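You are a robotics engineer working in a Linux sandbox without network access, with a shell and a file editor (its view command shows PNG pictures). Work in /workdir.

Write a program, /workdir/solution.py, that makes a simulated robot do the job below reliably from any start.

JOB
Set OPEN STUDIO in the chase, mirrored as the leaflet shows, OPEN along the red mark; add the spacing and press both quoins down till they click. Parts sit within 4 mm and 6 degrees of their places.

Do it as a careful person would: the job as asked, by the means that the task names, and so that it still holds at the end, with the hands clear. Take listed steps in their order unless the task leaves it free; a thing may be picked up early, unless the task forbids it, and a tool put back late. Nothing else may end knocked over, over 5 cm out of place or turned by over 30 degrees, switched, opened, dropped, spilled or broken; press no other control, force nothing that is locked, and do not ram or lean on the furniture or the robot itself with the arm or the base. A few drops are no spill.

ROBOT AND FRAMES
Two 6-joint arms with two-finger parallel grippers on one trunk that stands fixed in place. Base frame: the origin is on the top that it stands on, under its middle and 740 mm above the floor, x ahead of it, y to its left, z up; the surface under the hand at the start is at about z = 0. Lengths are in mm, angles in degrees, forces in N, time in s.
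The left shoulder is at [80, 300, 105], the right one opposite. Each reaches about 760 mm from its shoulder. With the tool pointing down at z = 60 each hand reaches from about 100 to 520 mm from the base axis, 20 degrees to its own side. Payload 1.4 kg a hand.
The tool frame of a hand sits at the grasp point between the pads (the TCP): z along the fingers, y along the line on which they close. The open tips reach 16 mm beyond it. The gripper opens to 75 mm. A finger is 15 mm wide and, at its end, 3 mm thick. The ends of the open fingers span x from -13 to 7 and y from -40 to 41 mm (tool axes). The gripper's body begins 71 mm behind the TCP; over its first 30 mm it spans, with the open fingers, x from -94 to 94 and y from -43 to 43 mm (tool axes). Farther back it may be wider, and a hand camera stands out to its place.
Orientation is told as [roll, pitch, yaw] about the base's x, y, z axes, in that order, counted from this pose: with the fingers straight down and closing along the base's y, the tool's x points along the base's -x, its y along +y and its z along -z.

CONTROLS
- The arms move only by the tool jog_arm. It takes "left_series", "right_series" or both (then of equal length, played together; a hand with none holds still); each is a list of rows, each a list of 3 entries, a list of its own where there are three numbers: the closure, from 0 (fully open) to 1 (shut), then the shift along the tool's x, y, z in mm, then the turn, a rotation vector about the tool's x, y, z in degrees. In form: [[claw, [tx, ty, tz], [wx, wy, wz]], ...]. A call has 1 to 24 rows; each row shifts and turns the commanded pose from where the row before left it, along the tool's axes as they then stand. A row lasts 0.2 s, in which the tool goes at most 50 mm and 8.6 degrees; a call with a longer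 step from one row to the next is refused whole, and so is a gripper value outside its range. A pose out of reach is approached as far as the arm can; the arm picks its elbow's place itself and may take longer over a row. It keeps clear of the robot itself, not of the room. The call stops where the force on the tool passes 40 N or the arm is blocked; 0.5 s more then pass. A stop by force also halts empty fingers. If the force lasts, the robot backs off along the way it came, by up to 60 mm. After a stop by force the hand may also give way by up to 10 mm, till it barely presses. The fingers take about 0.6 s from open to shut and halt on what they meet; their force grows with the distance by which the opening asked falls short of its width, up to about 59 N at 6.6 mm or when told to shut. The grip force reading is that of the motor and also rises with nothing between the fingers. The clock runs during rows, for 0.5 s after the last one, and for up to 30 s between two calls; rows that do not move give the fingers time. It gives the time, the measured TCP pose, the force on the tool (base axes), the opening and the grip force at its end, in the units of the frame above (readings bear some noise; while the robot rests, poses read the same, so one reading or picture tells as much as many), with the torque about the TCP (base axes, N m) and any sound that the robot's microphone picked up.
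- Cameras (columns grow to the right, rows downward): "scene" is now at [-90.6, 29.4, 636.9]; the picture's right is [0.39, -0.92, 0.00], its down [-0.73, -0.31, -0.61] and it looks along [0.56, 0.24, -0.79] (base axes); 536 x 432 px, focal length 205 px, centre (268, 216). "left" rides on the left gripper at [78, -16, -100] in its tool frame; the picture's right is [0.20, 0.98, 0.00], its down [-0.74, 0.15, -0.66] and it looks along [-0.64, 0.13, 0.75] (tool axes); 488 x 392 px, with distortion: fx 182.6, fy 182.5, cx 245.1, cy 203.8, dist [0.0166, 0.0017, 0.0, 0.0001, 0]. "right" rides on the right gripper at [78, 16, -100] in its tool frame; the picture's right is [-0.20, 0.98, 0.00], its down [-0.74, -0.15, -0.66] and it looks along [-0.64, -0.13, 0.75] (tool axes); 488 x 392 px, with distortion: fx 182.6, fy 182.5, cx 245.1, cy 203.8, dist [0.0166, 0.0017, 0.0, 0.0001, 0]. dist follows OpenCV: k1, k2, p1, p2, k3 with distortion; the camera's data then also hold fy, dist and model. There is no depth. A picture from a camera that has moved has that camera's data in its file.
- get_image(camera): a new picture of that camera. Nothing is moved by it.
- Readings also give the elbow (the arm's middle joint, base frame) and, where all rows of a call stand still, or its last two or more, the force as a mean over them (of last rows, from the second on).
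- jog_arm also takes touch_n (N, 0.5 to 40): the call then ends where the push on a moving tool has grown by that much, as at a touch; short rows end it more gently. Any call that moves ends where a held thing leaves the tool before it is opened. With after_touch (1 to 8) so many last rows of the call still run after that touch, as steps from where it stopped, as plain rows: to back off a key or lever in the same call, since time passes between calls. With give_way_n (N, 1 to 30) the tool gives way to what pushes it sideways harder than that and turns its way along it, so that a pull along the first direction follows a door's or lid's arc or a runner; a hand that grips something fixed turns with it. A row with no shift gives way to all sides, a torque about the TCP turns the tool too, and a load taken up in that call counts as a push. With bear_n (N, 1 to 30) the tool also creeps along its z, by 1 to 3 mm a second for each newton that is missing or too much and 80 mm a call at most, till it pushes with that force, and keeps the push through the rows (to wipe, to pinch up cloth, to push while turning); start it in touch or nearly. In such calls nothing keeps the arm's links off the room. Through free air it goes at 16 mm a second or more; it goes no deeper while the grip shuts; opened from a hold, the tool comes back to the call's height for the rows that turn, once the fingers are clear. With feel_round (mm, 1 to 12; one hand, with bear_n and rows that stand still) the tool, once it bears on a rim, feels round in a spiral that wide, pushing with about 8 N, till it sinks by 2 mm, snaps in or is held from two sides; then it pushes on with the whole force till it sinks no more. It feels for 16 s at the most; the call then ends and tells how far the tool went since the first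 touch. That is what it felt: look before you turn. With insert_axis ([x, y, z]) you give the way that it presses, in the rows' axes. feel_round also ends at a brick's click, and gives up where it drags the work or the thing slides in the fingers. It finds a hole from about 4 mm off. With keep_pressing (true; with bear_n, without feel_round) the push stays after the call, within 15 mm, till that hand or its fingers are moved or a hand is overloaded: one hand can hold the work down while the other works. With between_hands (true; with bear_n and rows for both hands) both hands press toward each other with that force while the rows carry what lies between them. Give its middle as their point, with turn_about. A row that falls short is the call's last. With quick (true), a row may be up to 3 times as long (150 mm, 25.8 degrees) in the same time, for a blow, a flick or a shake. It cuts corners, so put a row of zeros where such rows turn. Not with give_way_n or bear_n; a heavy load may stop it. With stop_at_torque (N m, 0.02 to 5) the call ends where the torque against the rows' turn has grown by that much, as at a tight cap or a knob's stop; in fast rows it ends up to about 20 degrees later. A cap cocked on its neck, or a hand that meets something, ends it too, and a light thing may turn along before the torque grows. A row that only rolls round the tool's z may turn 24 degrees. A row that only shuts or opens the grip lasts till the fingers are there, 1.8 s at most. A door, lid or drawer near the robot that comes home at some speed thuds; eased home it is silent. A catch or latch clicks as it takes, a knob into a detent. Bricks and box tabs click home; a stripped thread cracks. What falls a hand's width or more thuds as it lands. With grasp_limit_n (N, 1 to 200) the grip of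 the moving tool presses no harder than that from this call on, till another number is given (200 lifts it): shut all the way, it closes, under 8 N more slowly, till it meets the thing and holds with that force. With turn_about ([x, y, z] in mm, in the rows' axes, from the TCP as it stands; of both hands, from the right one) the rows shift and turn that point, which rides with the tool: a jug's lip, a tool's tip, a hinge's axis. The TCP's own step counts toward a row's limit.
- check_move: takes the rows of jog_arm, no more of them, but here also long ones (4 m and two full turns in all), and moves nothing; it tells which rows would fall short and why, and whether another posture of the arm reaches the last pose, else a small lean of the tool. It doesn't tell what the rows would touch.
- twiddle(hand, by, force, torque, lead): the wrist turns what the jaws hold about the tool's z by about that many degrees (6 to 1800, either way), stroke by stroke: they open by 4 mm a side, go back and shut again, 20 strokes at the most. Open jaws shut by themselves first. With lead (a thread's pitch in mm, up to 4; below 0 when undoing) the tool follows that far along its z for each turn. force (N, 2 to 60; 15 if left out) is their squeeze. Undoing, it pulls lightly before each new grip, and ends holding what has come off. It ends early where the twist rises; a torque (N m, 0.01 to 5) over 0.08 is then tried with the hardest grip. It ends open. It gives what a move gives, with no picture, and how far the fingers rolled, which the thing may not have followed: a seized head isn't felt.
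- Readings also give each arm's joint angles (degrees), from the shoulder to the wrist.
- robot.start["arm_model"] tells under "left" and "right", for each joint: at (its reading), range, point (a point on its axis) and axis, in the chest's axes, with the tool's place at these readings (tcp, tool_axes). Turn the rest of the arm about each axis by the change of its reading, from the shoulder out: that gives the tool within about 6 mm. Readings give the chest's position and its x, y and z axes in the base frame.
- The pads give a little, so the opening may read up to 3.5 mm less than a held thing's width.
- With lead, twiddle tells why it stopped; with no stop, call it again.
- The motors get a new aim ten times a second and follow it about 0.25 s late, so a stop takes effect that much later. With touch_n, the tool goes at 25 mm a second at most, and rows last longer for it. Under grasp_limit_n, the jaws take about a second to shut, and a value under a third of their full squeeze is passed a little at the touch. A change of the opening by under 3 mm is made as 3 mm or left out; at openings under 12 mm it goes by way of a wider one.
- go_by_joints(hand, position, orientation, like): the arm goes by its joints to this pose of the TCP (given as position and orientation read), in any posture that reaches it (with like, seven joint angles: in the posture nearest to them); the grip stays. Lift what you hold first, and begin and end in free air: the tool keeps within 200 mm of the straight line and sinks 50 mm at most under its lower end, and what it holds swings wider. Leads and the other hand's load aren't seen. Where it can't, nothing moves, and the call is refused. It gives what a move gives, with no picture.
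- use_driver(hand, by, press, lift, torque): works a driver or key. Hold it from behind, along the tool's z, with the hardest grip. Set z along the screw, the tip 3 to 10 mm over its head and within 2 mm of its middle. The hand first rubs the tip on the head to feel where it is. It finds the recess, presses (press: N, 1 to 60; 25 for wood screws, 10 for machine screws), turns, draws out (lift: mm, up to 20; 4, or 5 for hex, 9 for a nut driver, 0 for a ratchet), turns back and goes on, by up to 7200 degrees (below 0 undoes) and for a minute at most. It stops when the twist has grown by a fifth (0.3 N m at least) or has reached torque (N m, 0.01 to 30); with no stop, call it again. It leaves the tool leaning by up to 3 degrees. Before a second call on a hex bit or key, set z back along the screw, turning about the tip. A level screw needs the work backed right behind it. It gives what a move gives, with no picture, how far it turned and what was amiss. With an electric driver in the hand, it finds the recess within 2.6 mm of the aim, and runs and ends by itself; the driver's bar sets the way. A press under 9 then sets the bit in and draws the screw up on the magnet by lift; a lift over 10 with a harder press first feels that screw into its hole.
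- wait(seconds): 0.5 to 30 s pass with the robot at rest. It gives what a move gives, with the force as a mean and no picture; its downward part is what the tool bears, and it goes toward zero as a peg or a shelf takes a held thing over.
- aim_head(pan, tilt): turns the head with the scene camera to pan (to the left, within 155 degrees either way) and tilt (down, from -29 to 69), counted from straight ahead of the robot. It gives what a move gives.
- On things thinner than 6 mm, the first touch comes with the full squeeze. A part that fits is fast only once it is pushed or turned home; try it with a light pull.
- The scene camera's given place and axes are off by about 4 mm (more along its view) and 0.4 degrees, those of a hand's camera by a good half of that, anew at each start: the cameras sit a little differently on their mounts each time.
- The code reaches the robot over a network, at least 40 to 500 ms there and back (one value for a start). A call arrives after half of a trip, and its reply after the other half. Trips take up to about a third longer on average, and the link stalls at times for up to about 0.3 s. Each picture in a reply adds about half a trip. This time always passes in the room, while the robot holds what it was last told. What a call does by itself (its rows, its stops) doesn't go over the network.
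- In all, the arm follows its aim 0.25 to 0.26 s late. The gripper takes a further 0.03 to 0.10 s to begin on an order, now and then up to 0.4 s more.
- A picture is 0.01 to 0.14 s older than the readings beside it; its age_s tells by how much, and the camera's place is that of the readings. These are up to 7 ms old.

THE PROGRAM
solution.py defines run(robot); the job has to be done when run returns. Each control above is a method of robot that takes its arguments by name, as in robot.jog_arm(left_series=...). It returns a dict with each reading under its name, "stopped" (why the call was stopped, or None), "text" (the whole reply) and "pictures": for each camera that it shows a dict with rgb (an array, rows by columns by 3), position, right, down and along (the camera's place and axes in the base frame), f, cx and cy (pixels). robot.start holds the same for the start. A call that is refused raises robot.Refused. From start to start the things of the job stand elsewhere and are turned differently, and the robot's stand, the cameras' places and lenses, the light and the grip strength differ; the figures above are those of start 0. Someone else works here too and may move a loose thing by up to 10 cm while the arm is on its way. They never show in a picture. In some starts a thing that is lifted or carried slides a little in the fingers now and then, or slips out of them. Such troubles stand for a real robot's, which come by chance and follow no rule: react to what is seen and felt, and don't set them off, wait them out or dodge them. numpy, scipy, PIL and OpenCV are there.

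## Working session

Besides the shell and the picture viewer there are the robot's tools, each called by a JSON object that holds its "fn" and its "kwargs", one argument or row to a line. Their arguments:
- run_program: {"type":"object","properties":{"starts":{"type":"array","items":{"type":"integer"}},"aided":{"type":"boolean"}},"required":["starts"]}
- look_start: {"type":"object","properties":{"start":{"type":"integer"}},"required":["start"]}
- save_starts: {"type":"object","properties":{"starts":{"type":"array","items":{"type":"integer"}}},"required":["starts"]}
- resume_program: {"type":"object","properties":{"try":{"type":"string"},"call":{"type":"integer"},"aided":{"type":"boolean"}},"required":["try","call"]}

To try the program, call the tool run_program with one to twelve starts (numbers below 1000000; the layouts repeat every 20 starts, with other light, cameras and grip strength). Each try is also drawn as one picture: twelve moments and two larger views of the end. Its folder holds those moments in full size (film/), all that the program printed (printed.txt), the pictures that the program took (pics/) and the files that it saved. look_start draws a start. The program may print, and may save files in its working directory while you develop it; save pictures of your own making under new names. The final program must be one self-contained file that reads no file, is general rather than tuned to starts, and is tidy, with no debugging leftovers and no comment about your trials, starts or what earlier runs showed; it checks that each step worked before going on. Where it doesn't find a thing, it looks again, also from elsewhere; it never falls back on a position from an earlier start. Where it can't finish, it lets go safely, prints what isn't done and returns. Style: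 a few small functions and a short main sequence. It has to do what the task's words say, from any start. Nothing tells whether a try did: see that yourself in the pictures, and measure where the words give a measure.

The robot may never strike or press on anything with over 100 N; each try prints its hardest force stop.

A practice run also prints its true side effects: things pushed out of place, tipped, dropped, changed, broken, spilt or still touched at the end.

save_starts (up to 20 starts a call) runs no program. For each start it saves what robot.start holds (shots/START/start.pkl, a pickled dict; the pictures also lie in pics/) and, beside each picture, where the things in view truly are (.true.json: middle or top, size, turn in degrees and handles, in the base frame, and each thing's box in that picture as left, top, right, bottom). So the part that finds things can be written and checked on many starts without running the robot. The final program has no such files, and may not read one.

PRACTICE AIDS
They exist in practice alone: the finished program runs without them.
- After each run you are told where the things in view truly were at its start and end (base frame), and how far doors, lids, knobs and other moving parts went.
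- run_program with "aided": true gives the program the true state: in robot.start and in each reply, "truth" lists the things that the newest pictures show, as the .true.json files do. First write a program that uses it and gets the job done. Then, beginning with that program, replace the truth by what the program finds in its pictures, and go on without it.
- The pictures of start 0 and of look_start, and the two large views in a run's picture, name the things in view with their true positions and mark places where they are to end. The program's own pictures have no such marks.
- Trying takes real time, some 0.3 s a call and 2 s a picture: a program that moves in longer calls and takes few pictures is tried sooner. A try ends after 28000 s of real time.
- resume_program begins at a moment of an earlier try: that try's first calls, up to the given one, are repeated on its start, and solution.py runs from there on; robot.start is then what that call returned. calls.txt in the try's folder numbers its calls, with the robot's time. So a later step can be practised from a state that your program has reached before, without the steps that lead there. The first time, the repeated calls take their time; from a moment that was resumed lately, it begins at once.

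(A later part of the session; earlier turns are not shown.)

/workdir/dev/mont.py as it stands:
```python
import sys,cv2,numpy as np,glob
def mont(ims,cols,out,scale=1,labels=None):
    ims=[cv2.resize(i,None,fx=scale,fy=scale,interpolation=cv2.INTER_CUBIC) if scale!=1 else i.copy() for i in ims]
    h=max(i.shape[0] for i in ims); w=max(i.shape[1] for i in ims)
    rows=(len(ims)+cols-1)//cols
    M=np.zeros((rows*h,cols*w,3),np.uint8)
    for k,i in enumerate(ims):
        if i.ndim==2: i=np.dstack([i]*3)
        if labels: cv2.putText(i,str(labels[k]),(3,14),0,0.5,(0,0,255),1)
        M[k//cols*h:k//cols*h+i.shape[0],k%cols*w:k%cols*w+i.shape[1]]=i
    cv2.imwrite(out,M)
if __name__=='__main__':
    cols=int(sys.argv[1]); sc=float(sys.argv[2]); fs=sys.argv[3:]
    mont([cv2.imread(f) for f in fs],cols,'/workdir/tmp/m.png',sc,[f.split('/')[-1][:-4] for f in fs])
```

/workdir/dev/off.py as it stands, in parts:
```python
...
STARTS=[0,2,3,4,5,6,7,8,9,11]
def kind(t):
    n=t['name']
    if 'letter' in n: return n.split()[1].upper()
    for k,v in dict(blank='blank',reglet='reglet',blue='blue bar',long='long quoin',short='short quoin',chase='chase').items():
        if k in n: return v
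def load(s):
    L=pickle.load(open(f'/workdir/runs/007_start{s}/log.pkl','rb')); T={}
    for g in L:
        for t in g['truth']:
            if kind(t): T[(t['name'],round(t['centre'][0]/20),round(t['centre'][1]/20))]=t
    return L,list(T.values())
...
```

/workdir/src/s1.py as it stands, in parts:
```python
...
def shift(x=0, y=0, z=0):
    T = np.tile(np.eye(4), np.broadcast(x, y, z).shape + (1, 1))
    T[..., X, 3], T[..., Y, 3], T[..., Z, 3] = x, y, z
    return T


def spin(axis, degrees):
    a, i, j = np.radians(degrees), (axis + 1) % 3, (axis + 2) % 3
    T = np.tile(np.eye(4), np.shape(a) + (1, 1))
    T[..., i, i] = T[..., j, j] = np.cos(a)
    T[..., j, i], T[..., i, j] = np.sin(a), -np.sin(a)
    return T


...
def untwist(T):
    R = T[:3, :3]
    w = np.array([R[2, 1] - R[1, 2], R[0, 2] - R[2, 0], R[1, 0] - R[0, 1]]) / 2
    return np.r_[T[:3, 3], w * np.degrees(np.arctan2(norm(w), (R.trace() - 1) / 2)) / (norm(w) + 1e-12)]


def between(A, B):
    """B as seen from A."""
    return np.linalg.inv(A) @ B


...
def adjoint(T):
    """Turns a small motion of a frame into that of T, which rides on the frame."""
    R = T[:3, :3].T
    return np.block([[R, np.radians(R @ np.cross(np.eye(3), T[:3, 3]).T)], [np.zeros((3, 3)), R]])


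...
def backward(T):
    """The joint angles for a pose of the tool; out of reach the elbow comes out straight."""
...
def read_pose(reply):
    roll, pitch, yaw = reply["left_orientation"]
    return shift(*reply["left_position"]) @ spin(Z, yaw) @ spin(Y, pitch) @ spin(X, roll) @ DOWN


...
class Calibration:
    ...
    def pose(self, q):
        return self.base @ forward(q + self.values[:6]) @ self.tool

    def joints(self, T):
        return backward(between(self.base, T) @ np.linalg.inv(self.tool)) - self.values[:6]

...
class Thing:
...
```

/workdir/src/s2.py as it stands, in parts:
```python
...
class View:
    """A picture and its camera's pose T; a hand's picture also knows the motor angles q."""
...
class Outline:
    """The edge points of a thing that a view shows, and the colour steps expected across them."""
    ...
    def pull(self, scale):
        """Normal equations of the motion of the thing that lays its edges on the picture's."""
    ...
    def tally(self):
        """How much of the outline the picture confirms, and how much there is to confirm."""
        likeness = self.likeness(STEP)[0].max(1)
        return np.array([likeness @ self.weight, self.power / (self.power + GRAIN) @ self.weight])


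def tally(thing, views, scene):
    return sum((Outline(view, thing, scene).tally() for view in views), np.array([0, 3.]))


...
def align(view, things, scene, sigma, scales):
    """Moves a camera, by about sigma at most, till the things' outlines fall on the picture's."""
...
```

View /workdir/tmp/m.png

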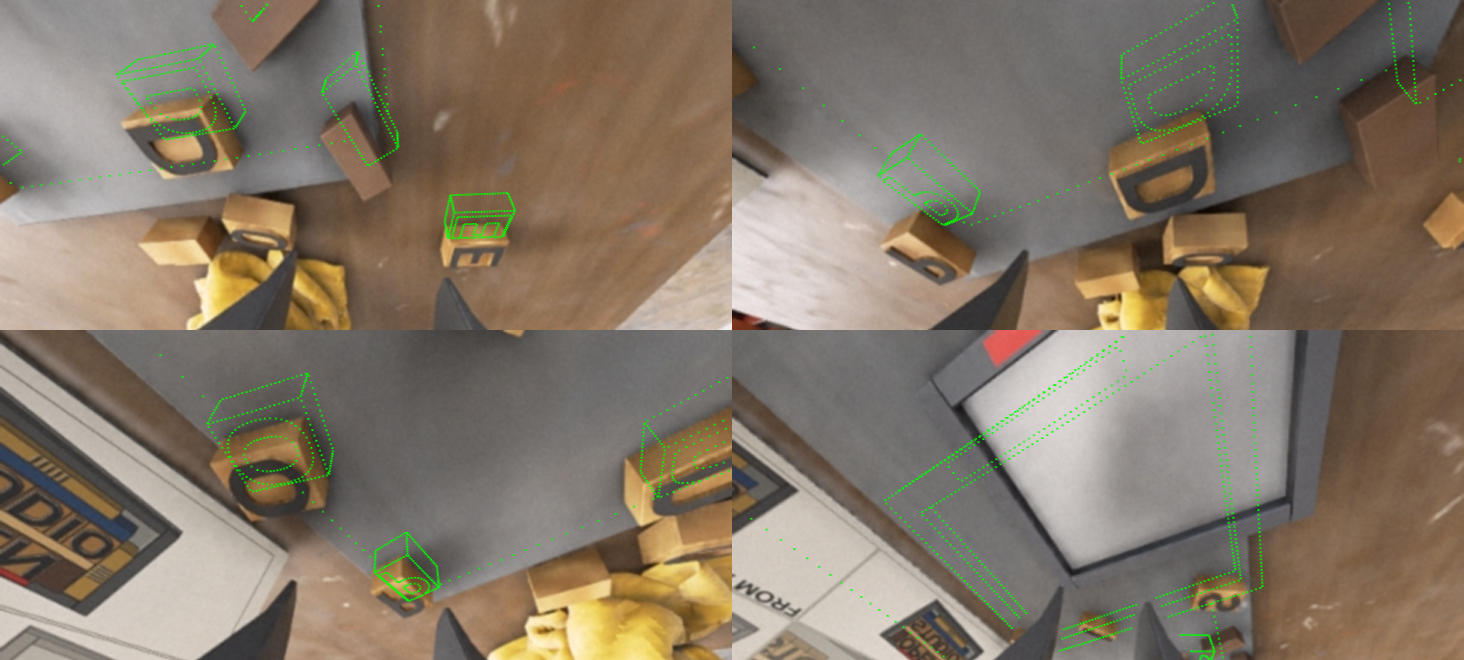

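```bash
cd /workdir; cat > tmp/c6.py <<'E'
exec(open('/workdir/dev/off.py').read())
def job(s):
    L,T=load(s); cal,mount,sv,views,board,chase=pickle.load(open(f'tmp/cal{s}.pkl','rb')); m=between(read_pose(L[0]),View(L[0]['pictures']['left']).T)
    th=[Thing(kind(t),shift(*t['centre'][:2],t['foot_top_z'][0]+(0 if kind(t)=='chase' else t['size'][2]/2))@spin(Z,t['yaw']+90*(kind(t)=='short quoin'))) for t in T if t['tilt']==0 and (s!=8 or kind(t)!='reglet')]
    B=Thing('board',shift(361,177,4.5)@spin(Z,45)); th.append(B); G=B.T@np.linalg.inv(board.T); out=[]
    for v,g in zip(views,L[2:]):
        v.q=backward(View(g['pictures']['left']).T@np.linalg.inv(m)); T0=G@cal.pose(v.q)@mount; best=None
        for k in (0,-3,3,-6,6,-9,9,-12,12):
            v.T=G@cal.pose(v.q+[0,0,0,k,0,0])@mount
            align(v,th,th+[TABLE],(8,8,8,3,3,3),(6,5,4,3,3,2,2,1.5,1,1,1,1))
            O=[Outline(v,t,th+[TABLE]) for t in th]; ta=sum(o.tally() for o in O)
            H=sum(adjoint(between(v.T,o.thing.T)).T@o.pull(1)[0]@adjoint(between(v.T,o.thing.T)) for o in O)
            if best is None or ta[0]>best[2][0]: best=(v.T,H,ta)
            if ta[0]/ta[1]>.68: break
        out.append(best+(v.q,cal.joints(between(G,best[0])@np.linalg.inv(mount))-v.q,untwist(between(best[0]@shift(0,0,150),T0@shift(0,0,150)))))
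    return mount,out
if __name__=='__main__':
    with Pool(2) as p: R=dict(zip(STARTS,p.map(job,STARTS,1)))
    pickle.dump(R,open('tmp/cams2.pkl','wb'))
    for s in STARTS:
        for i,(T,H,ta,q,j,e) in enumerate(R[s][1]):
            if norm(e[3:])>1.6 or ta[0]/ta[1]<.6: print(s,i,'%.2f %4d'%(ta[0]/ta[1],ta[1]),q.round().astype(int),j,'%.1f'%j[1:4].sum())
E
python tmp/c6.py
```

```text
0 9 0.76  206 [25 51 35 76  0  0] [-0.2 -3.9  9.7 -3.5 -0.6 -0.6] 2.3
0 10 0.76  360 [10 56 30 70  0  0] [-0.5 -8.5 18.9 -8.6 -0.6 -0.4] 1.8
0 12 0.81 1422 [-27  14  90  76   0  38] [-0.2 -0.1 -7.1 -0.1 -0.1 -0.4] -7.3
2 12 0.78  462 [-19  18  96  76   7  -1] [-0.3 -0.2  2.1 -0.3 -0.3 -0.3] 1.5
3 9 0.70  486 [25 54 29 80  0  0] [-0.2 -0.7  3.9 -0.  -0.3 -0.2] 3.1
3 10 0.58  533 [10 59 23 74  0  0] [-0.8 -5.9 15.6 -5.1 -1.6 -1.2] 4.6
3 12 0.84  697 [-10   0 109  62   0 -20] [-0.3  0.1 -7.6  0.1 -0.3 -0.2] -7.4
4 19 0.63  402 [ 40  19  96  66   0 -62] [-1.3 -0.8 -0.4  2.  -1.4 -1.9] 0.8
5 22 0.32   65 [ 61   4 114  63   0 -72] [-0.   0.2  0.2 -4.9  0.6  0.9] -4.6
6 11 0.51  137 [-4 60 22 74  0  1] [-1.1  2.5 -4.5  3.2 -2.8 -1.7] 1.2
6 12 0.68  915 [-18  23  89  74   5  46] [-0.6 -0.5  7.   0.1 -0.9 -0.8] 6.7
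6 23 0.53  132 [ 1 45 59 35 -2 17] [-0.4 -2.8  5.5 -4.1 -0.8  0.3] -1.4
7 9 0.73  392 [25 55 28 80  0  0] [-0.2  1.8 -2.2  2.6 -0.8 -0.2] 2.2
9 9 0.72  189 [25 54 28 80  0  0] [-0.7 -4.5  6.8 -4.7 -1.5 -0.3] -2.4
9 12 0.80 1295 [-28  -2 112  64  -5  27] [-0.2 -0.3  2.7  0.  -0.2 -0.2] 2.4
9 13 0.80  299 [ -2   3 110  82   3 -50] [ 1.4 -2.8  2.3 -2.   1.2  2.2] -2.5
9 22 0.45  209 [-83  41  60  77   0  78] [ 0.1 -0.7  1.7 -0.9 -0.3  0. ] 0.0
```

```bash
cd /workdir; ls; ls src dev tmp | head -100; wc -l src/*.py; cat src/s1.py
```

```text
dev
pics
runs
shots
solution.py
src
start0
tmp
dev:
base.py
cam.py
data.py
e1.py
e2.py
e3.py
eng.py
mont.py
off.py
parts.py

src:
s1.py
s2.py
s3.py

tmp:
c1.pkl
c1.py
c2.py
c3.py
c4.py
c5.py
c6.py
cal0.pkl
cal11.pkl
cal2.pkl
cal3.pkl
cal4.pkl
cal5.pkl
cal6.pkl
cal7.pkl
cal8.pkl
cal9.pkl
cams.pkl
cams2.pkl
d1.py
d2.py
fing.pkl
fing2.pkl
m.png
m2.png
parts0.pkl
parts11.pkl
parts2.pkl
parts3.pkl
parts4.pkl
parts5.pkl
parts6.pkl
parts7.pkl
parts8.pkl
parts9.pkl
t.py
z.png
  241 src/s1.py
  285 src/s2.py
  185 src/s3.py
  711 total
"""Sets OPEN STUDIO in the chase, adds the spacing and presses both quoins home.

The left arm does the work. Things are found by fitting models of them to the pictures, and
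the same pictures calibrate the arm. Lengths are in mm, angles in degrees, poses are 4x4.
"""
import itertools

import cv2
import numpy as np
from numpy.lib.stride_tricks import sliding_window_view
from scipy.ndimage import gaussian_filter1d, map_coordinates
from scipy.optimize import minimize

cv2.setNumThreads(1)


class Trouble(Exception):
    """A step did not work."""


# ---------------------------------------------------------------- poses

X, Y, Z = range(3)
norm = np.linalg.norm


def shift(x=0, y=0, z=0):
    T = np.tile(np.eye(4), np.broadcast(x, y, z).shape + (1, 1))
    T[..., X, 3], T[..., Y, 3], T[..., Z, 3] = x, y, z
    return T


def spin(axis, degrees):
    a, i, j = np.radians(degrees), (axis + 1) % 3, (axis + 2) % 3
    T = np.tile(np.eye(4), np.shape(a) + (1, 1))
    T[..., i, i] = T[..., j, j] = np.cos(a)
    T[..., j, i], T[..., i, j] = np.sin(a), -np.sin(a)
    return T


def twist(d):
    """The pose that a shift d[:3] and a rotation vector d[3:] make."""
    T = shift(*d[:3])
    T[:3, :3] = cv2.Rodrigues(np.radians(np.array(d[3:], float)))[0]
    return T


def untwist(T):
    R = T[:3, :3]
    w = np.array([R[2, 1] - R[1, 2], R[0, 2] - R[2, 0], R[1, 0] - R[0, 1]]) / 2
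    return np.r_[T[:3, 3], w * np.degrees(np.arctan2(norm(w), (R.trace() - 1) / 2)) / (norm(w) + 1e-12)]


def between(A, B):
    """B as seen from A."""
    return np.linalg.inv(A) @ B


def carry(T, points):
    return np.asarray(points, float) @ np.swapaxes(T[..., :3, :3], -1, -2) + (T[:3, 3] if T.ndim == 2 else T[..., None, :3, 3])


def adjoint(T):
    """Turns a small motion of a frame into that of T, which rides on the frame."""
    R = T[:3, :3].T
    return np.block([[R, np.radians(R @ np.cross(np.eye(3), T[:3, 3]).T)], [np.zeros((3, 3)), R]])


def grid(*axes):
    return np.stack(np.meshgrid(*axes, indexing="ij"), -1).astype(float)


# ---------------------------------------------------------------- the left arm and its hand

SHOULDER, WRIST_TO_TCP = np.array([60, 300, 105]), np.array([44, 0, 166.3])
OFFSET, UPPER_ARM, FOREARM, WRIST, BEND = 20, 264, 252.2, 73.9, 13.76
JOINT_LOW, JOINT_HIGH = np.array([-140, -80, 22, -86, -84, -115]), np.array([140, 110, 165, 86, 84, 115])
DOWN = spin(Y, 180)
TIP, WIDEST = 16, 75
# A finger at several heights: z, the x of its back edge, its thickness. Its front lies at x = 6.5.
FINGER = np.array([(TIP, -7, 2.5), (10, -11, 3.3), (5, -14.5, 4.3), (-5, -22, 6), (-15, -29, 8.2), (-30, -39, 15),
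                   (-52, -55, 23), (-70, -55, 24)])


def forward(q):
    q = np.moveaxis(q, -1, 0)
    return (shift(*SHOULDER) @ spin(Z, q[0]) @ shift(OFFSET) @ spin(Y, q[1]) @ shift(z=UPPER_ARM)
            @ spin(Y, q[2] - BEND) @ shift(z=FOREARM) @ spin(Y, q[3] + BEND) @ shift(z=WRIST)
            @ spin(X, q[4]) @ spin(Z, q[5]) @ shift(*WRIST_TO_TCP))


def backward(T):
    """The joint angles for a pose of the tool; out of reach the elbow comes out straight."""
    x, y, z = np.moveaxis(T[..., :3, 3] - T[..., :3, :3] @ WRIST_TO_TCP - SHOULDER, -1, 0)
    azimuth = np.arctan2(y, x)
    M = spin(Z, -np.degrees(azimuth)) @ T
    pitch = np.arctan2(M[..., 0, 2], M[..., 2, 2]) % (2 * np.pi)
    r, z = np.hypot(x, y) - OFFSET - WRIST * np.sin(pitch), z - WRIST * np.cos(pitch)
    elbow = np.arccos(np.clip((r * r + z * z - UPPER_ARM ** 2 - FOREARM ** 2) / (2 * UPPER_ARM * FOREARM), -1, 1))
    shoulder = np.arctan2(r, z) - np.arctan2(FOREARM * np.sin(elbow), UPPER_ARM + FOREARM * np.cos(elbow))
    elbow = elbow + np.radians(BEND)
    return np.degrees(np.stack([azimuth, shoulder, elbow, pitch - shoulder - elbow, -np.arcsin(M[..., 1, 2]),
                                np.arctan2(M[..., 1, 0], M[..., 1, 1])], -1))


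def read_pose(reply):
    roll, pitch, yaw = reply["left_orientation"]
    return shift(*reply["left_position"]) @ spin(Z, yaw) @ spin(Y, pitch) @ spin(X, roll) @ DOWN


def finger_points(opening, side):
    return np.array([(x, side * (opening / 2 + y), z) for z, back, thick in FINGER
                     for x in np.linspace(back, 6.5, 3) for y in (0, thick)])


class Calibration:
    """Where the tool truly is for given motor angles: joint offsets and small shifts of base and tool."""
    MEAN = np.r_[np.zeros(10), -0.9, np.zeros(7)]
    SIGMA = np.r_[1, 1, 1.5, 4, 3, 3, 20, 8, 12, .4, .4, .1, 1.5, 1.5, 1.5, .3, .3, .3]

    def __init__(self, values=MEAN):
        self.values = values
        self.base, self.tool = twist(values[6:12]), twist(values[12:])

    def pose(self, q):
        return self.base @ forward(q + self.values[:6]) @ self.tool

    def joints(self, T):
        return backward(between(self.base, T) @ np.linalg.inv(self.tool)) - self.values[:6]

    def slack(self, T):
        """Degrees left to the nearest joint limit; below 0 where the pose is out of reach."""
        q = self.joints(T)
        return np.min([np.minimum(a - JOINT_LOW, JOINT_HIGH - a).min(-1) for a in (q, q + self.values[:6])], 0)


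# ---------------------------------------------------------------- models of the things

# Colours of a face that looks up and of one that looks sideways.
PAINT = {"floor": [(175, 175, 178)] * 2, "steel": [(112, 113, 117), (52, 54, 57)], "red": [(185, 88, 83)] * 2,
         "board": [(120, 120, 120), (75, 75, 75)], "table": [(130, 105, 83)] * 2, "ink": [(72, 69, 66)] * 2,
         "wood": [(178, 148, 95), (115, 84, 48)], "blank": [(132, 102, 82), (70, 54, 43)],
         "reglet": [(190, 178, 150), (115, 92, 64)], "blue": [(90, 128, 176), (28, 42, 68)],
         "brass": [(195, 180, 110), (85, 70, 38)], "paper": [(200, 198, 180)] * 2}
BOARD_TOP, FLOOR, WALL, INSIDE = 9, 4.6, 16, (85, 66)


def rectangle(a, b, x=0, y=0):
    return [(x - a, y - b), (x + a, y - b), (x + a, y + b), (x - a, y + b)]


def arc(x, y, a, b, start, end, n=9, squareness=1):
    t = np.radians(np.linspace(start, end, n))
    u, v = (np.sign(w) * np.abs(w) ** squareness for w in (np.cos(t), np.sin(t)))
    return list(zip(x + a * u, y + b * v))


def edge_points(lines, step=2):
    """Rows of a point and a direction along straight lines."""
    rows = []
    for a, b in np.array(lines, float):
        n = max(1, round(norm(b - a) / step))
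        rows += [np.r_[a + (b - a) * (i + .5) / n, (b - a) / norm(b - a)] for i in range(n)]
    return np.array(rows)


def ring(polygon, z):
    return [((*a, z), (*b, z)) for a, b in zip(polygon, polygon[1:] + polygon[:1])]


class Shape:
    """Painted boxes, the edges worth looking for, and flat marks at one level."""

    def __init__(self, boxes, lines, marks=(), level=0, ink="ink", step=2):
        self.boxes = [(np.array(lo, float), np.array(hi, float), np.array(PAINT[paint], "f")) for lo, hi, paint in boxes]
        self.edges = edge_points(lines + [line for mark in marks for line in ring(mark, level)], step)
        self.half = np.max([hi for _, hi, _ in self.boxes], 0)
        self.radius, self.level, self.ink, self.mask = norm(self.half) + 3, level, PAINT[ink][0], None
        if marks:
            self.half[Z] = max(self.half[Z], level)
            self.mask = np.zeros((self.half[[Y, X]] * 16).astype(int) + 3, np.uint8)
            cv2.fillPoly(self.mask, [((mark + self.half[:2]) * 8 + 1.5).astype(np.int32) for mark in map(np.array, marks)], 1)


def block(size, paint, marks=(), relief=0, taper=(0, 0), step=2):
    """A box about its middle, with marks standing out of its top and a foot narrowed by the taper."""
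    a, b, c = np.array(size) / 2
    c0, c1, fa, fb = -c + 5 * any(taper), c - relief, a - taper[X], b - taper[Y]
    boxes = [((-a, -b, c0), (a, b, c1), paint)] + any(taper) * [((-fa, -fb, -c), (fa, fb, c0), paint)]
    lines = ring(rectangle(fa, fb), -c) + ring(rectangle(a, b), c1) + [((*p, c0), (*p, c1)) for p in rectangle(a, b)]
    return Shape(boxes, lines, marks, c, step=step)


def chase_shape(a=99, b=80):
    u, v = INSIDE
    walls = [((-a, -b, 0), (-u, b, WALL)), ((u, -b, 0), (a, b, WALL)), ((-a, -b, 0), (a, -v, WALL)), ((-a, v, 0), (a, b, WALL))]
    lines = ring(rectangle(u, v), FLOOR) + ring(rectangle(u + .3, v + .3), WALL) + ring(rectangle(a, b), WALL) + ring(rectangle(a, b), 0)
    return Shape([((-u, -v, 0), (u, v, FLOOR), "floor")] + [(*wall, "steel") for wall in walls], lines,
                 [rectangle(50, 4.8, 0, 73.8)], WALL + .2, "red", 3)


# Each letter's block width and its outlines as printed; on the block they are mirrored.
H, K = 18.7, 12.5
LETTERS = {
    "I": (13, [rectangle(3.2, H)]),
    "T": (25, [[(-10.5, H), (10.5, H), (10.5, K), (3.2, K), (3.2, -H), (-3.2, -H), (-3.2, K), (-10.5, K)]]),
    "E": (24, [[(-10, H), (10, H), (10, K), (-3.5, K), (-3.5, 3.2), (7, 3.2), (7, -3.2), (-3.5, -3.2), (-3.5, -K),
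                (10, -K), (10, -H), (-10, -H)]]),
    "N": (31, [[(-13.5, H), (-6.3, H), (7, -6), (7, H), (13.5, H), (13.5, -H), (6.3, -H), (-7, 6), (-7, -H), (-13.5, -H)]]),
    "O": (30, [arc(0, 0, 13, H, 0, 345, 24, .85), arc(0, 0, 6.7, K, 0, 340, 18, .85)]),
    "D": (28, [[(-12, -H), (-12, H)] + arc(-2, 0, 14, H, 90, -90, 13, .85),
               [(-5.5, -K), (-5.5, K)] + arc(-2, 0, 7.8, K, 90, -90, 11, .85)]),
    "P": (27, [[(-5, -4.6), (-5, -H), (-11.5, -H), (-11.5, H)] + arc(0, 7, 11.5, 11.7, 90, -90),
               [(-5, 1.6), (-5, K)] + arc(0, 7, 5.2, 5.5, 90, -90, 7)]),
    "U": (29, [[(-12.5, H)] + arc(0, -7, 12.5, 11.7, 180, 360) + [(12.5, H), (6, H)] + arc(0, -7, 6, 5.5, 360, 180, 7) + [(-6, H)]]),
    "S": (26, [arc(0, 8, 11, 10.7, 12, 250, 11) + arc(0, -8, 4.6, 4.5, 70, -168, 8) + arc(0, -8, 11, 10.7, -168, 70, 11)
               + arc(0, 8, 4.6, 4.5, 250, 12, 8)])}
RIBS = [rectangle(.5, 5.5, x) for x in (-8, -4, 0, 4, 8)]
SHAPES = {name: block((width, 42, 23), "wood", [[(-x, y) for x, y in line] for line in lines], 2.5)
          for name, (width, lines) in LETTERS.items()}
SHAPES.update({"blank": block((20, 42, 18), "blank"), "reglet": block((153, 13, 18), "reglet"),
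               "blue bar": block((153, 17, 18), "blue"),
               "long quoin": block((110, 16, 21), "brass", RIBS, .4, (0, 2)),
               "short quoin": block((85, 16, 21), "brass", RIBS, .4, (0, 2)),
               "chase": chase_shape(), "board": block((640, 272, BOARD_TOP), "board", step=8),
               "leaflet": block((420, 2, 292), "paper", step=10), "table": block((4000, 4000, 2), "table", step=4000)})


class Thing:
    def __init__(self, kind, T):
        self.kind, self.shape, self.T = kind, SHAPES[kind], T

    def at(self, T):
        return Thing(self.kind, T)

    @property
    def place(self):
        return self.T[:3, 3]


TABLE = Thing("table", shift(z=-1))
```

```bash
cd /workdir; cat src/s2.py
```

```text
# ---------------------------------------------------------------- fitting models to pictures

CHANNELS = np.array([[.45, .45, .45], [1, 0, -1], [-1, 2, -1]], "f").T
STEP, SPAN, GRAIN = .5, 5, .012
WINDOW = np.exp(-.5 * (np.arange(-SPAN, SPAN + 1) / 3.5) ** 2).astype("f")


def sample(image, uv, mode=cv2.INTER_LINEAR):
    shape = uv.shape[:-1] + image.shape[2:]
    if not uv.size:
        return np.zeros(shape, image.dtype)
    uv = uv.astype("f").reshape(len(uv), -1, 2)
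    return cv2.remap(image, uv[..., 0], uv[..., 1], mode).reshape(shape)


class View:
    """A picture and its camera's pose T; a hand's picture also knows the motor angles q."""

    def __init__(self, picture, T=None, q=None):
        if T is None:
            T = shift(*picture["position"])
            u, _, v = np.linalg.svd(np.array([picture["right"], picture["down"], picture["along"]]).T)
            T[:3, :3] = u @ v
        self.T, self.q, self.rgb = T, q, cv2.GaussianBlur(picture["rgb"].astype("f"), (0, 0), .5)
        self.focal = np.array([picture["f"], picture.get("fy", picture["f"])])
        self.centre, self.bend = np.array([picture["cx"], picture["cy"]]), picture.get("dist", (0, 0))
        self.colours = self.rgb @ CHANNELS
        self.free = np.pad(np.ones(np.array(self.rgb.shape[:2]) - 4, np.uint8), 2)

    def hide_hand(self, tool, opening):
        hand = np.zeros_like(self.free)
        for side in (-1, 1):
            uv = self.project(carry(tool, finger_points(opening, side)))[0]
            cv2.fillConvexPoly(hand, cv2.convexHull(uv.round().astype(np.int32)), 1)
        hand[int(self.project(carry(tool, [6.5, 0, -45]))[0][1]):] = 1
        self.free &= 1 - cv2.dilate(hand, np.ones((5, 5), np.uint8))

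    def hide(self, thing):
        uv = grid(*[np.arange(0, n, 4) + 1.5 for n in self.free.shape])[..., ::-1]
        clear = cast(self.T[:3, 3], self.rays(uv).reshape(-1, 3), [thing])[0].reshape(uv.shape[:2]) > 1e8
        self.free &= cv2.resize(cv2.erode(clear.astype(np.uint8), None), self.free.shape[::-1])

    def stretch(self, xy):
        r2 = np.minimum((xy * xy).sum(-1, keepdims=True), 9)
        return 1 + self.bend[0] * r2 + self.bend[1] * r2 * r2

    def project(self, points):
        P = (points - self.T[:3, 3]) @ self.T[:3, :3]
        xy = P[..., :2] / np.maximum(P[..., 2:], 1)
        return self.centre + self.focal * xy * self.stretch(xy), P[..., 2]

    def rays(self, uv):
        xy = seen = (uv - self.centre) / self.focal
        for _ in range(3):
            xy = seen / self.stretch(xy)
        return np.concatenate([xy, np.ones_like(xy[..., :1])], -1) @ self.T[:3, :3].T

    def shows(self, points):
        uv, depth = self.project(points)
        return (depth > 20) & (sample(self.free, uv, cv2.INTER_NEAREST) > 0)

    def merit(self, thing):
        """How large and how whole a thing appears."""
        sight = self.T[:3, 3] - thing.place
        whole = self.shows(carry(thing.T, grid([-1, 0, 1], [-1, 0, 1], [1]).reshape(-1, 3) * thing.shape.half)).mean()
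        return whole ** 3 * self.focal[0] * max(sight[Z], 0) / (sight @ sight)


def cast(eye, rays, things):
    """The depth and the colour met along each ray."""
    depth, colour = np.full(len(rays), 1e9, "f"), np.zeros((len(rays), 3), "f")
    unit = rays / norm(rays, axis=1, keepdims=True)
    for thing in things:
        shape, middle, R = thing.shape, thing.place - eye, thing.T[:3, :3]
        gap = middle @ middle - shape.radius ** 2
        near = np.flatnonzero(unit @ middle > (np.sqrt(gap) if gap > 0 else -np.inf))
        if not len(near):
            continue
        start, way = -middle @ R, (R.T @ rays[near].T + 1e-9).astype("f")
        for lo, hi, (top, side) in shape.boxes:
            t0, t1 = ((corner - start).astype("f")[:, None] / way for corner in (lo, hi))
            entry = np.minimum(t0, t1)
            t = entry.max(0)
            hit = (t > 0) & (t < np.maximum(t0, t1).min(0)) & (t < depth[near])
            depth[near[hit]] = t[hit]
            colour[near[hit]] = (side + np.abs(R[Z, :, None]) * (top - side))[entry[:, hit].argmax(0)]
        if shape.mask is not None and start[Z] > shape.level:
            t = (shape.level - start[Z]) / way[Z]
            cell = (start[:2] + (t * way[:2]).T + shape.half[:2]) * 8 + 1.5
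            cell = np.clip(cell, 0, np.array(shape.mask.shape[::-1]) - 1).astype(int)
            hit = (shape.mask[cell[:, Y], cell[:, X]] > 0) & (t > 0) & (t < depth[near] + .01)
            depth[near[hit]], colour[near[hit]] = t[hit], shape.ink
    return depth, colour


class Outline:
    """The edge points of a thing that a view shows, and the colour steps expected across them."""

    def __init__(self, view, thing, scene):
        self.view, self.thing, eye = view, thing, view.T[:3, 3]
        scene = [thing] + [other for other in scene if other is not thing]
        edges = thing.shape.edges[view.shows(carry(thing.T, thing.shape.edges[:, :3]))]
        rays = carry(thing.T, edges[:, :3]) - eye
        length = norm(rays, axis=1)
        self.edges = edges[cast(eye, rays / length[:, None], scene)[0] > length - 1]
        across = self.place(np.arange(-SPAN - 4, SPAN + 4) + .5)
        colours = cast(eye, view.rays(across).reshape(-1, 3), scene)[1].reshape(*across.shape[:2], 3) @ CHANNELS
        colours = gaussian_filter1d(colours, .95 / STEP, axis=1, mode="nearest")[:, 3:-3]
        self.steps = np.diff(colours, axis=1) / (colours[..., :1].mean(1, keepdims=True) + 25) / STEP
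        self.power = (self.steps ** 2).sum(2) @ WINDOW

    def place(self, offsets):
        """Pixels across each edge point; notes its weight and how it moves with the thing."""
        T = self.thing.T
        points = carry(T, self.edges[:, :3])
        uv = self.view.project(points)[0]
        flow = (self.view.project(points[:, None] + .1 * T[:3, :3].T)[0] - uv[:, None]) * 10
        along = np.einsum("nk,nkj->nj", self.edges[:, 3:], flow)
        size = norm(along, axis=1) + 1e-9
        normal = along[:, ::-1] * (1, -1) / size[:, None]
        moves = np.einsum("nkj,nj->nk", flow, normal)
        self.weight, self.moves = np.minimum(size, 1), np.c_[moves, np.radians(np.cross(self.edges[:, :3], moves))]
        return uv[:, None] + normal[:, None] * (offsets * STEP)[:, None]

    def likeness(self, reach):
        """How well the picture matches each edge point, at every shift across it up to reach pixels."""
        k = round(reach / STEP)
        across = self.place(np.arange(-SPAN - 1 - k, SPAN + 1 + k) + .5)
        colours = sample(self.view.colours, across)
        light = sliding_window_view(colours[..., 0], 2 * SPAN + 2, axis=1).mean(-1) + 25
        steps = np.diff(colours, axis=1) / STEP
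        both = np.einsum("ndct,ntc->nd", sliding_window_view(steps, 2 * SPAN + 1, axis=1), self.steps * WINDOW[:, None]) / light
        seen = sliding_window_view((steps ** 2).sum(2), 2 * SPAN + 1, axis=1) @ WINDOW / light ** 2
        free = sample(self.view.free, across[:, SPAN:-SPAN - 1], cv2.INTER_NEAREST)
        return 2 * both / (self.power[:, None] + seen + GRAIN) * free, np.arange(-k, k + 1) * STEP

    def pull(self, scale):
        """Normal equations of the motion of the thing that lays its edges on the picture's."""
        likeness, offsets = self.likeness(2.5 * scale)
        votes = np.maximum(likeness, 0) ** 6 * np.exp(-.5 * (offsets / scale) ** 2) + 1e-9
        votes /= votes.sum(1, keepdims=True)
        miss, strength = votes @ offsets, np.maximum((votes * likeness).sum(1), 0)
        weight = self.weight * strength ** 2 / (scale ** 2 + (miss / .6) ** 2)
        return self.moves.T @ (self.moves * weight[:, None]), self.moves.T @ (weight * miss) * 1.2

    def tally(self):
        """How much of the outline the picture confirms, and how much there is to confirm."""
        likeness = self.likeness(STEP)[0].max(1)
        return np.array([likeness @ self.weight, self.power / (self.power + GRAIN) @ self.weight])


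def tally(thing, views, scene):
    return sum((Outline(view, thing, scene).tally() for view in views), np.array([0, 3.]))


def fit(thing, views, scene, sigma, axes=np.eye(4), scales=(4, 3, 3, 2, 2, 1.5, 1, 1, 1)):
    """Moves a thing onto its edges, by about sigma (along and about the axes) at most; gives its score."""
    first, turn = thing.T, np.kron(np.eye(2), between(axes, thing.T)[:3, :3])
    prior = turn.T @ np.diag(1 / np.square(sigma)) @ turn
    for i, scale in enumerate(scales):
        if i % 3 == 0:
            outlines = [Outline(view, thing, scene) for view in views]
        pulls = [outline.pull(scale) for outline in outlines]
        thing.known = sum((H for H, _ in pulls), np.zeros((6, 6)))
        pull = sum(b for _, b in pulls) - prior @ untwist(between(first, thing.T))
        thing.T = thing.T @ twist(np.linalg.solve(thing.known + prior, pull))
    thing.confirmed, thing.expected = sum((outline.tally() for outline in outlines), np.array([0, 3.]))
    thing.score = thing.confirmed / thing.expected
    return thing.score


def slopes(colours):
    """A plan view's colour gradients along both axes, strong ones levelled."""
    colours = cv2.GaussianBlur(colours, (0, 0), 1)
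    x, y = (cv2.Sobel(colours, -1, i, 1 - i) / (colours[..., :1] + 25) for i in (0, 1))
    size = np.sqrt((x * x + y * y).sum(2, keepdims=True) + .3)
    return x / size, y / size


def search(view, guesses, reach, cell, ground):
    """Slides each guess up to reach over a plan view of the picture; gives them back, best first."""
    eye, middle = view.T[:3, 3], guesses[0].place + (0, 0, 10)
    k, m = int(reach / cell), int(max(guess.shape.radius for guess in guesses) / cell) + 8
    plan = middle + grid(*[np.arange(-k - m, k + m + 1) * cell] * 2, [0])[:, :, 0]
    shown = cv2.erode(view.shows(plan).astype("f"), np.ones((5, 5)))[..., None]
    seen = [s * shown for s in slopes(sample(view.colours, view.project(plan)[0]))]
    energy = sum(s * s for s in seen).sum(2)
    rays = plan[k:k + 2 * m + 1, k:k + 2 * m + 1] - eye
    found = []
    for guess in guesses:
        depth, colour = cast(eye, rays.reshape(-1, 3), [guess])
        colour[depth > 1e8] = PAINT[ground][0]
        body = cv2.dilate((depth < 1e8).reshape(rays.shape[:2]).astype(np.uint8), np.ones((5, 5)))
        x, y, w, h = cv2.boundingRect(body)
        model = [s[y:y + h, x:x + w] for s in slopes(colour.reshape(rays.shape) @ CHANNELS)]
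        area = np.s_[y:y + h + 2 * k, x:x + w + 2 * k]
        both = sum(cv2.matchTemplate(s[area], t, cv2.TM_CCORR) for s, t in zip(seen, model))
        clutter = cv2.matchTemplate(energy[area], body[y:y + h, x:x + w].astype("f"), cv2.TM_CCORR)
        score = 2 * both / (sum((t * t).sum() for t in model) + clutter + 10)
        i, j = np.unravel_index(score.argmax(), score.shape)
        found.append((score[i, j], guess.at(shift((i - k) * cell, (j - k) * cell) @ guess.T)))
    return [guess for _, guess in sorted(found, key=lambda pair: -pair[0])]


def finger_mount(views, mount, opening):
    """The camera's pose in the tool frame, set right by the fingers' outline in the views."""
    slope = [norm(np.dstack([cv2.Sobel(view.rgb, -1, i, 1 - i) for i in (0, 1)]), axis=2) for view in views]
    outline = np.median([s / (s + 150) for s in slope], 0)
    ridge = [(6.5, thick, z) for z, _, thick in FINGER[1:-1]]
    lines = [((-8.2, 0, 14), (-38.1, 0, -28))] * 2 + [((-4, .5, 17.1), (3, .5, 17.1))] * 4 + list(zip(ridge, ridge[1:]))
    points = edge_points(lines)[:, :3] + (0, opening / 2, 0)
    points, view, d = np.r_[points, points * (1, -1, 1)], views[0], np.zeros(3)
    for blur in (3, 1.5, .7):
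        image = cv2.GaussianBlur(outline, (0, 0), blur)
        d = minimize(lambda d: -map_coordinates(image, view.project(carry(view.T @ np.linalg.inv(mount), points - d))[0].T[::-1], order=1).mean(),
                     d, method="Nelder-Mead", options={"initial_simplex": d + np.eye(4, 3) * blur, "xatol": .03}).x
    return shift(*d) @ mount


def swing_onto(view, things, scene, pivot):
    """Turns a badly known camera about a pivot till the things' outlines fall on the picture's."""
    outlines = [Outline(view, thing, scene) for thing in things]
    likeness = np.vstack([np.maximum(o.likeness(30)[0], 0) ** 2 * o.weight[:, None] for o in outlines])
    moves = np.vstack([-o.moves @ adjoint(between(pivot, o.thing.T))[:, 3:] for o in outlines])
    if len(moves):
        turns = grid(*[np.arange(-7.2, 7.3, .8)] * 3).reshape(-1, 3)
        columns = np.clip(np.round((turns @ moves.T + 30) / STEP), 0, likeness.shape[1] - 1).astype(int)
        score = cv2.dilate(likeness.astype("f"), np.ones((1, 11)))[np.arange(len(moves)), columns].sum(1)
        view.T = pivot @ twist(np.r_[0, 0, 0, turns[score.argmax()]]) @ between(pivot, view.T)


def align(view, things, scene, sigma, scales):
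    """Moves a camera, by about sigma at most, till the things' outlines fall on the picture's."""
    first, prior = view.T, np.diag(1 / np.square(sigma))
    for i, scale in enumerate(scales):
        if i % 3 == 0:
            outlines = [Outline(view, thing, scene) for thing in things]
        A, b = prior, -prior @ untwist(between(first, view.T))
        for outline in outlines:
            (H, pull), J = outline.pull(scale), -adjoint(between(view.T, outline.thing.T))
            A, b = A + J.T @ H @ J, b + J.T @ pull
        view.T = view.T @ twist(np.linalg.solve(A, b))


def sightings(views, things, scene, scales):
    """Each thing's pose in each camera that shows it well, and how exactly it is known."""
    for (i, view), (j, thing) in itertools.product(enumerate(views), enumerate(things)):
        if view.merit(thing) > .25 or thing.kind in ("chase", "board"):
            seen, others = thing.at(thing.T), [other for other in scene if other is not thing]
            if fit(seen, [view], others, (4, 4, 4, 2, 2, 2), scales=scales) > .35 and seen.expected > 25:
                blur = np.diag(np.square([.3] * 3 + [10 / thing.shape.radius] * 3))
                yield i, j, between(view.T, seen.T), np.linalg.inv(3 * np.linalg.inv(seen.known + 1e-6 * np.eye(6)) + blur)


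def calibrate(calibration, mount, views, things, scene, scales):
    """Adjusts the arm's calibration, the cameras and the things together to what the views show.

    Each thing is held to its pose `rest` by its `sigma`. The scene camera is views[0].
    """
    seen, n = list(sightings(views, things, scene, scales)), len(calibration.values)
    sigma = np.concatenate([calibration.SIGMA, [4, 4, 6, .4, .4, .4]] + [[.5] * 3 + [.12] * 3] * (len(views) - 1)
                           + [thing.sigma for thing in things])
    x, poses = np.zeros(len(sigma)), [thing.rest for thing in things]
    x[:n] = calibration.values - calibration.MEAN
    for step in range(10):
        arms = [Calibration(calibration.MEAN + x[:n] + d) for d in np.eye(n + 1, n, -1) * 1e-3]
        nudges = [twist(d) for d in x[n:].reshape(-1, 6)]
        hands = [[arm.pose(view.q) @ mount for arm in arms] for view in views[1:]]
        levers = [np.zeros((6, n))] + [np.array([untwist(between(Ts[0], T)) for T in Ts[1:]]).T * 1e3 for Ts in hands]
        for view, T, nudge in zip(views, [views[0].given] + [Ts[0] for Ts in hands], nudges):
            view.T = T @ nudge
        for thing, T, nudge in zip(things, poses, nudges[len(views):]):
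            thing.T = T @ nudge
        A, b = np.diag(1 / sigma ** 2), -x / sigma ** 2
        for i, j, T, known in seen:
            expected, J = between(views[i].T, things[j].T), np.zeros((6, len(x)))
            J[:, n + 6 * i:][:, :6], J[:, n + 6 * (len(views) + j):][:, :6] = -adjoint(expected), np.eye(6)
            J[:, :n] = -adjoint(expected) @ levers[i]
            miss = untwist(between(expected, T))
            weight = known / (1 + miss @ known @ miss / (12 + 5000 * .2 ** step))
            A, b = A + J.T @ weight @ J, b + J.T @ weight @ miss
        x = x + np.linalg.solve(A, b)
    return arms[0], len(seen)
```

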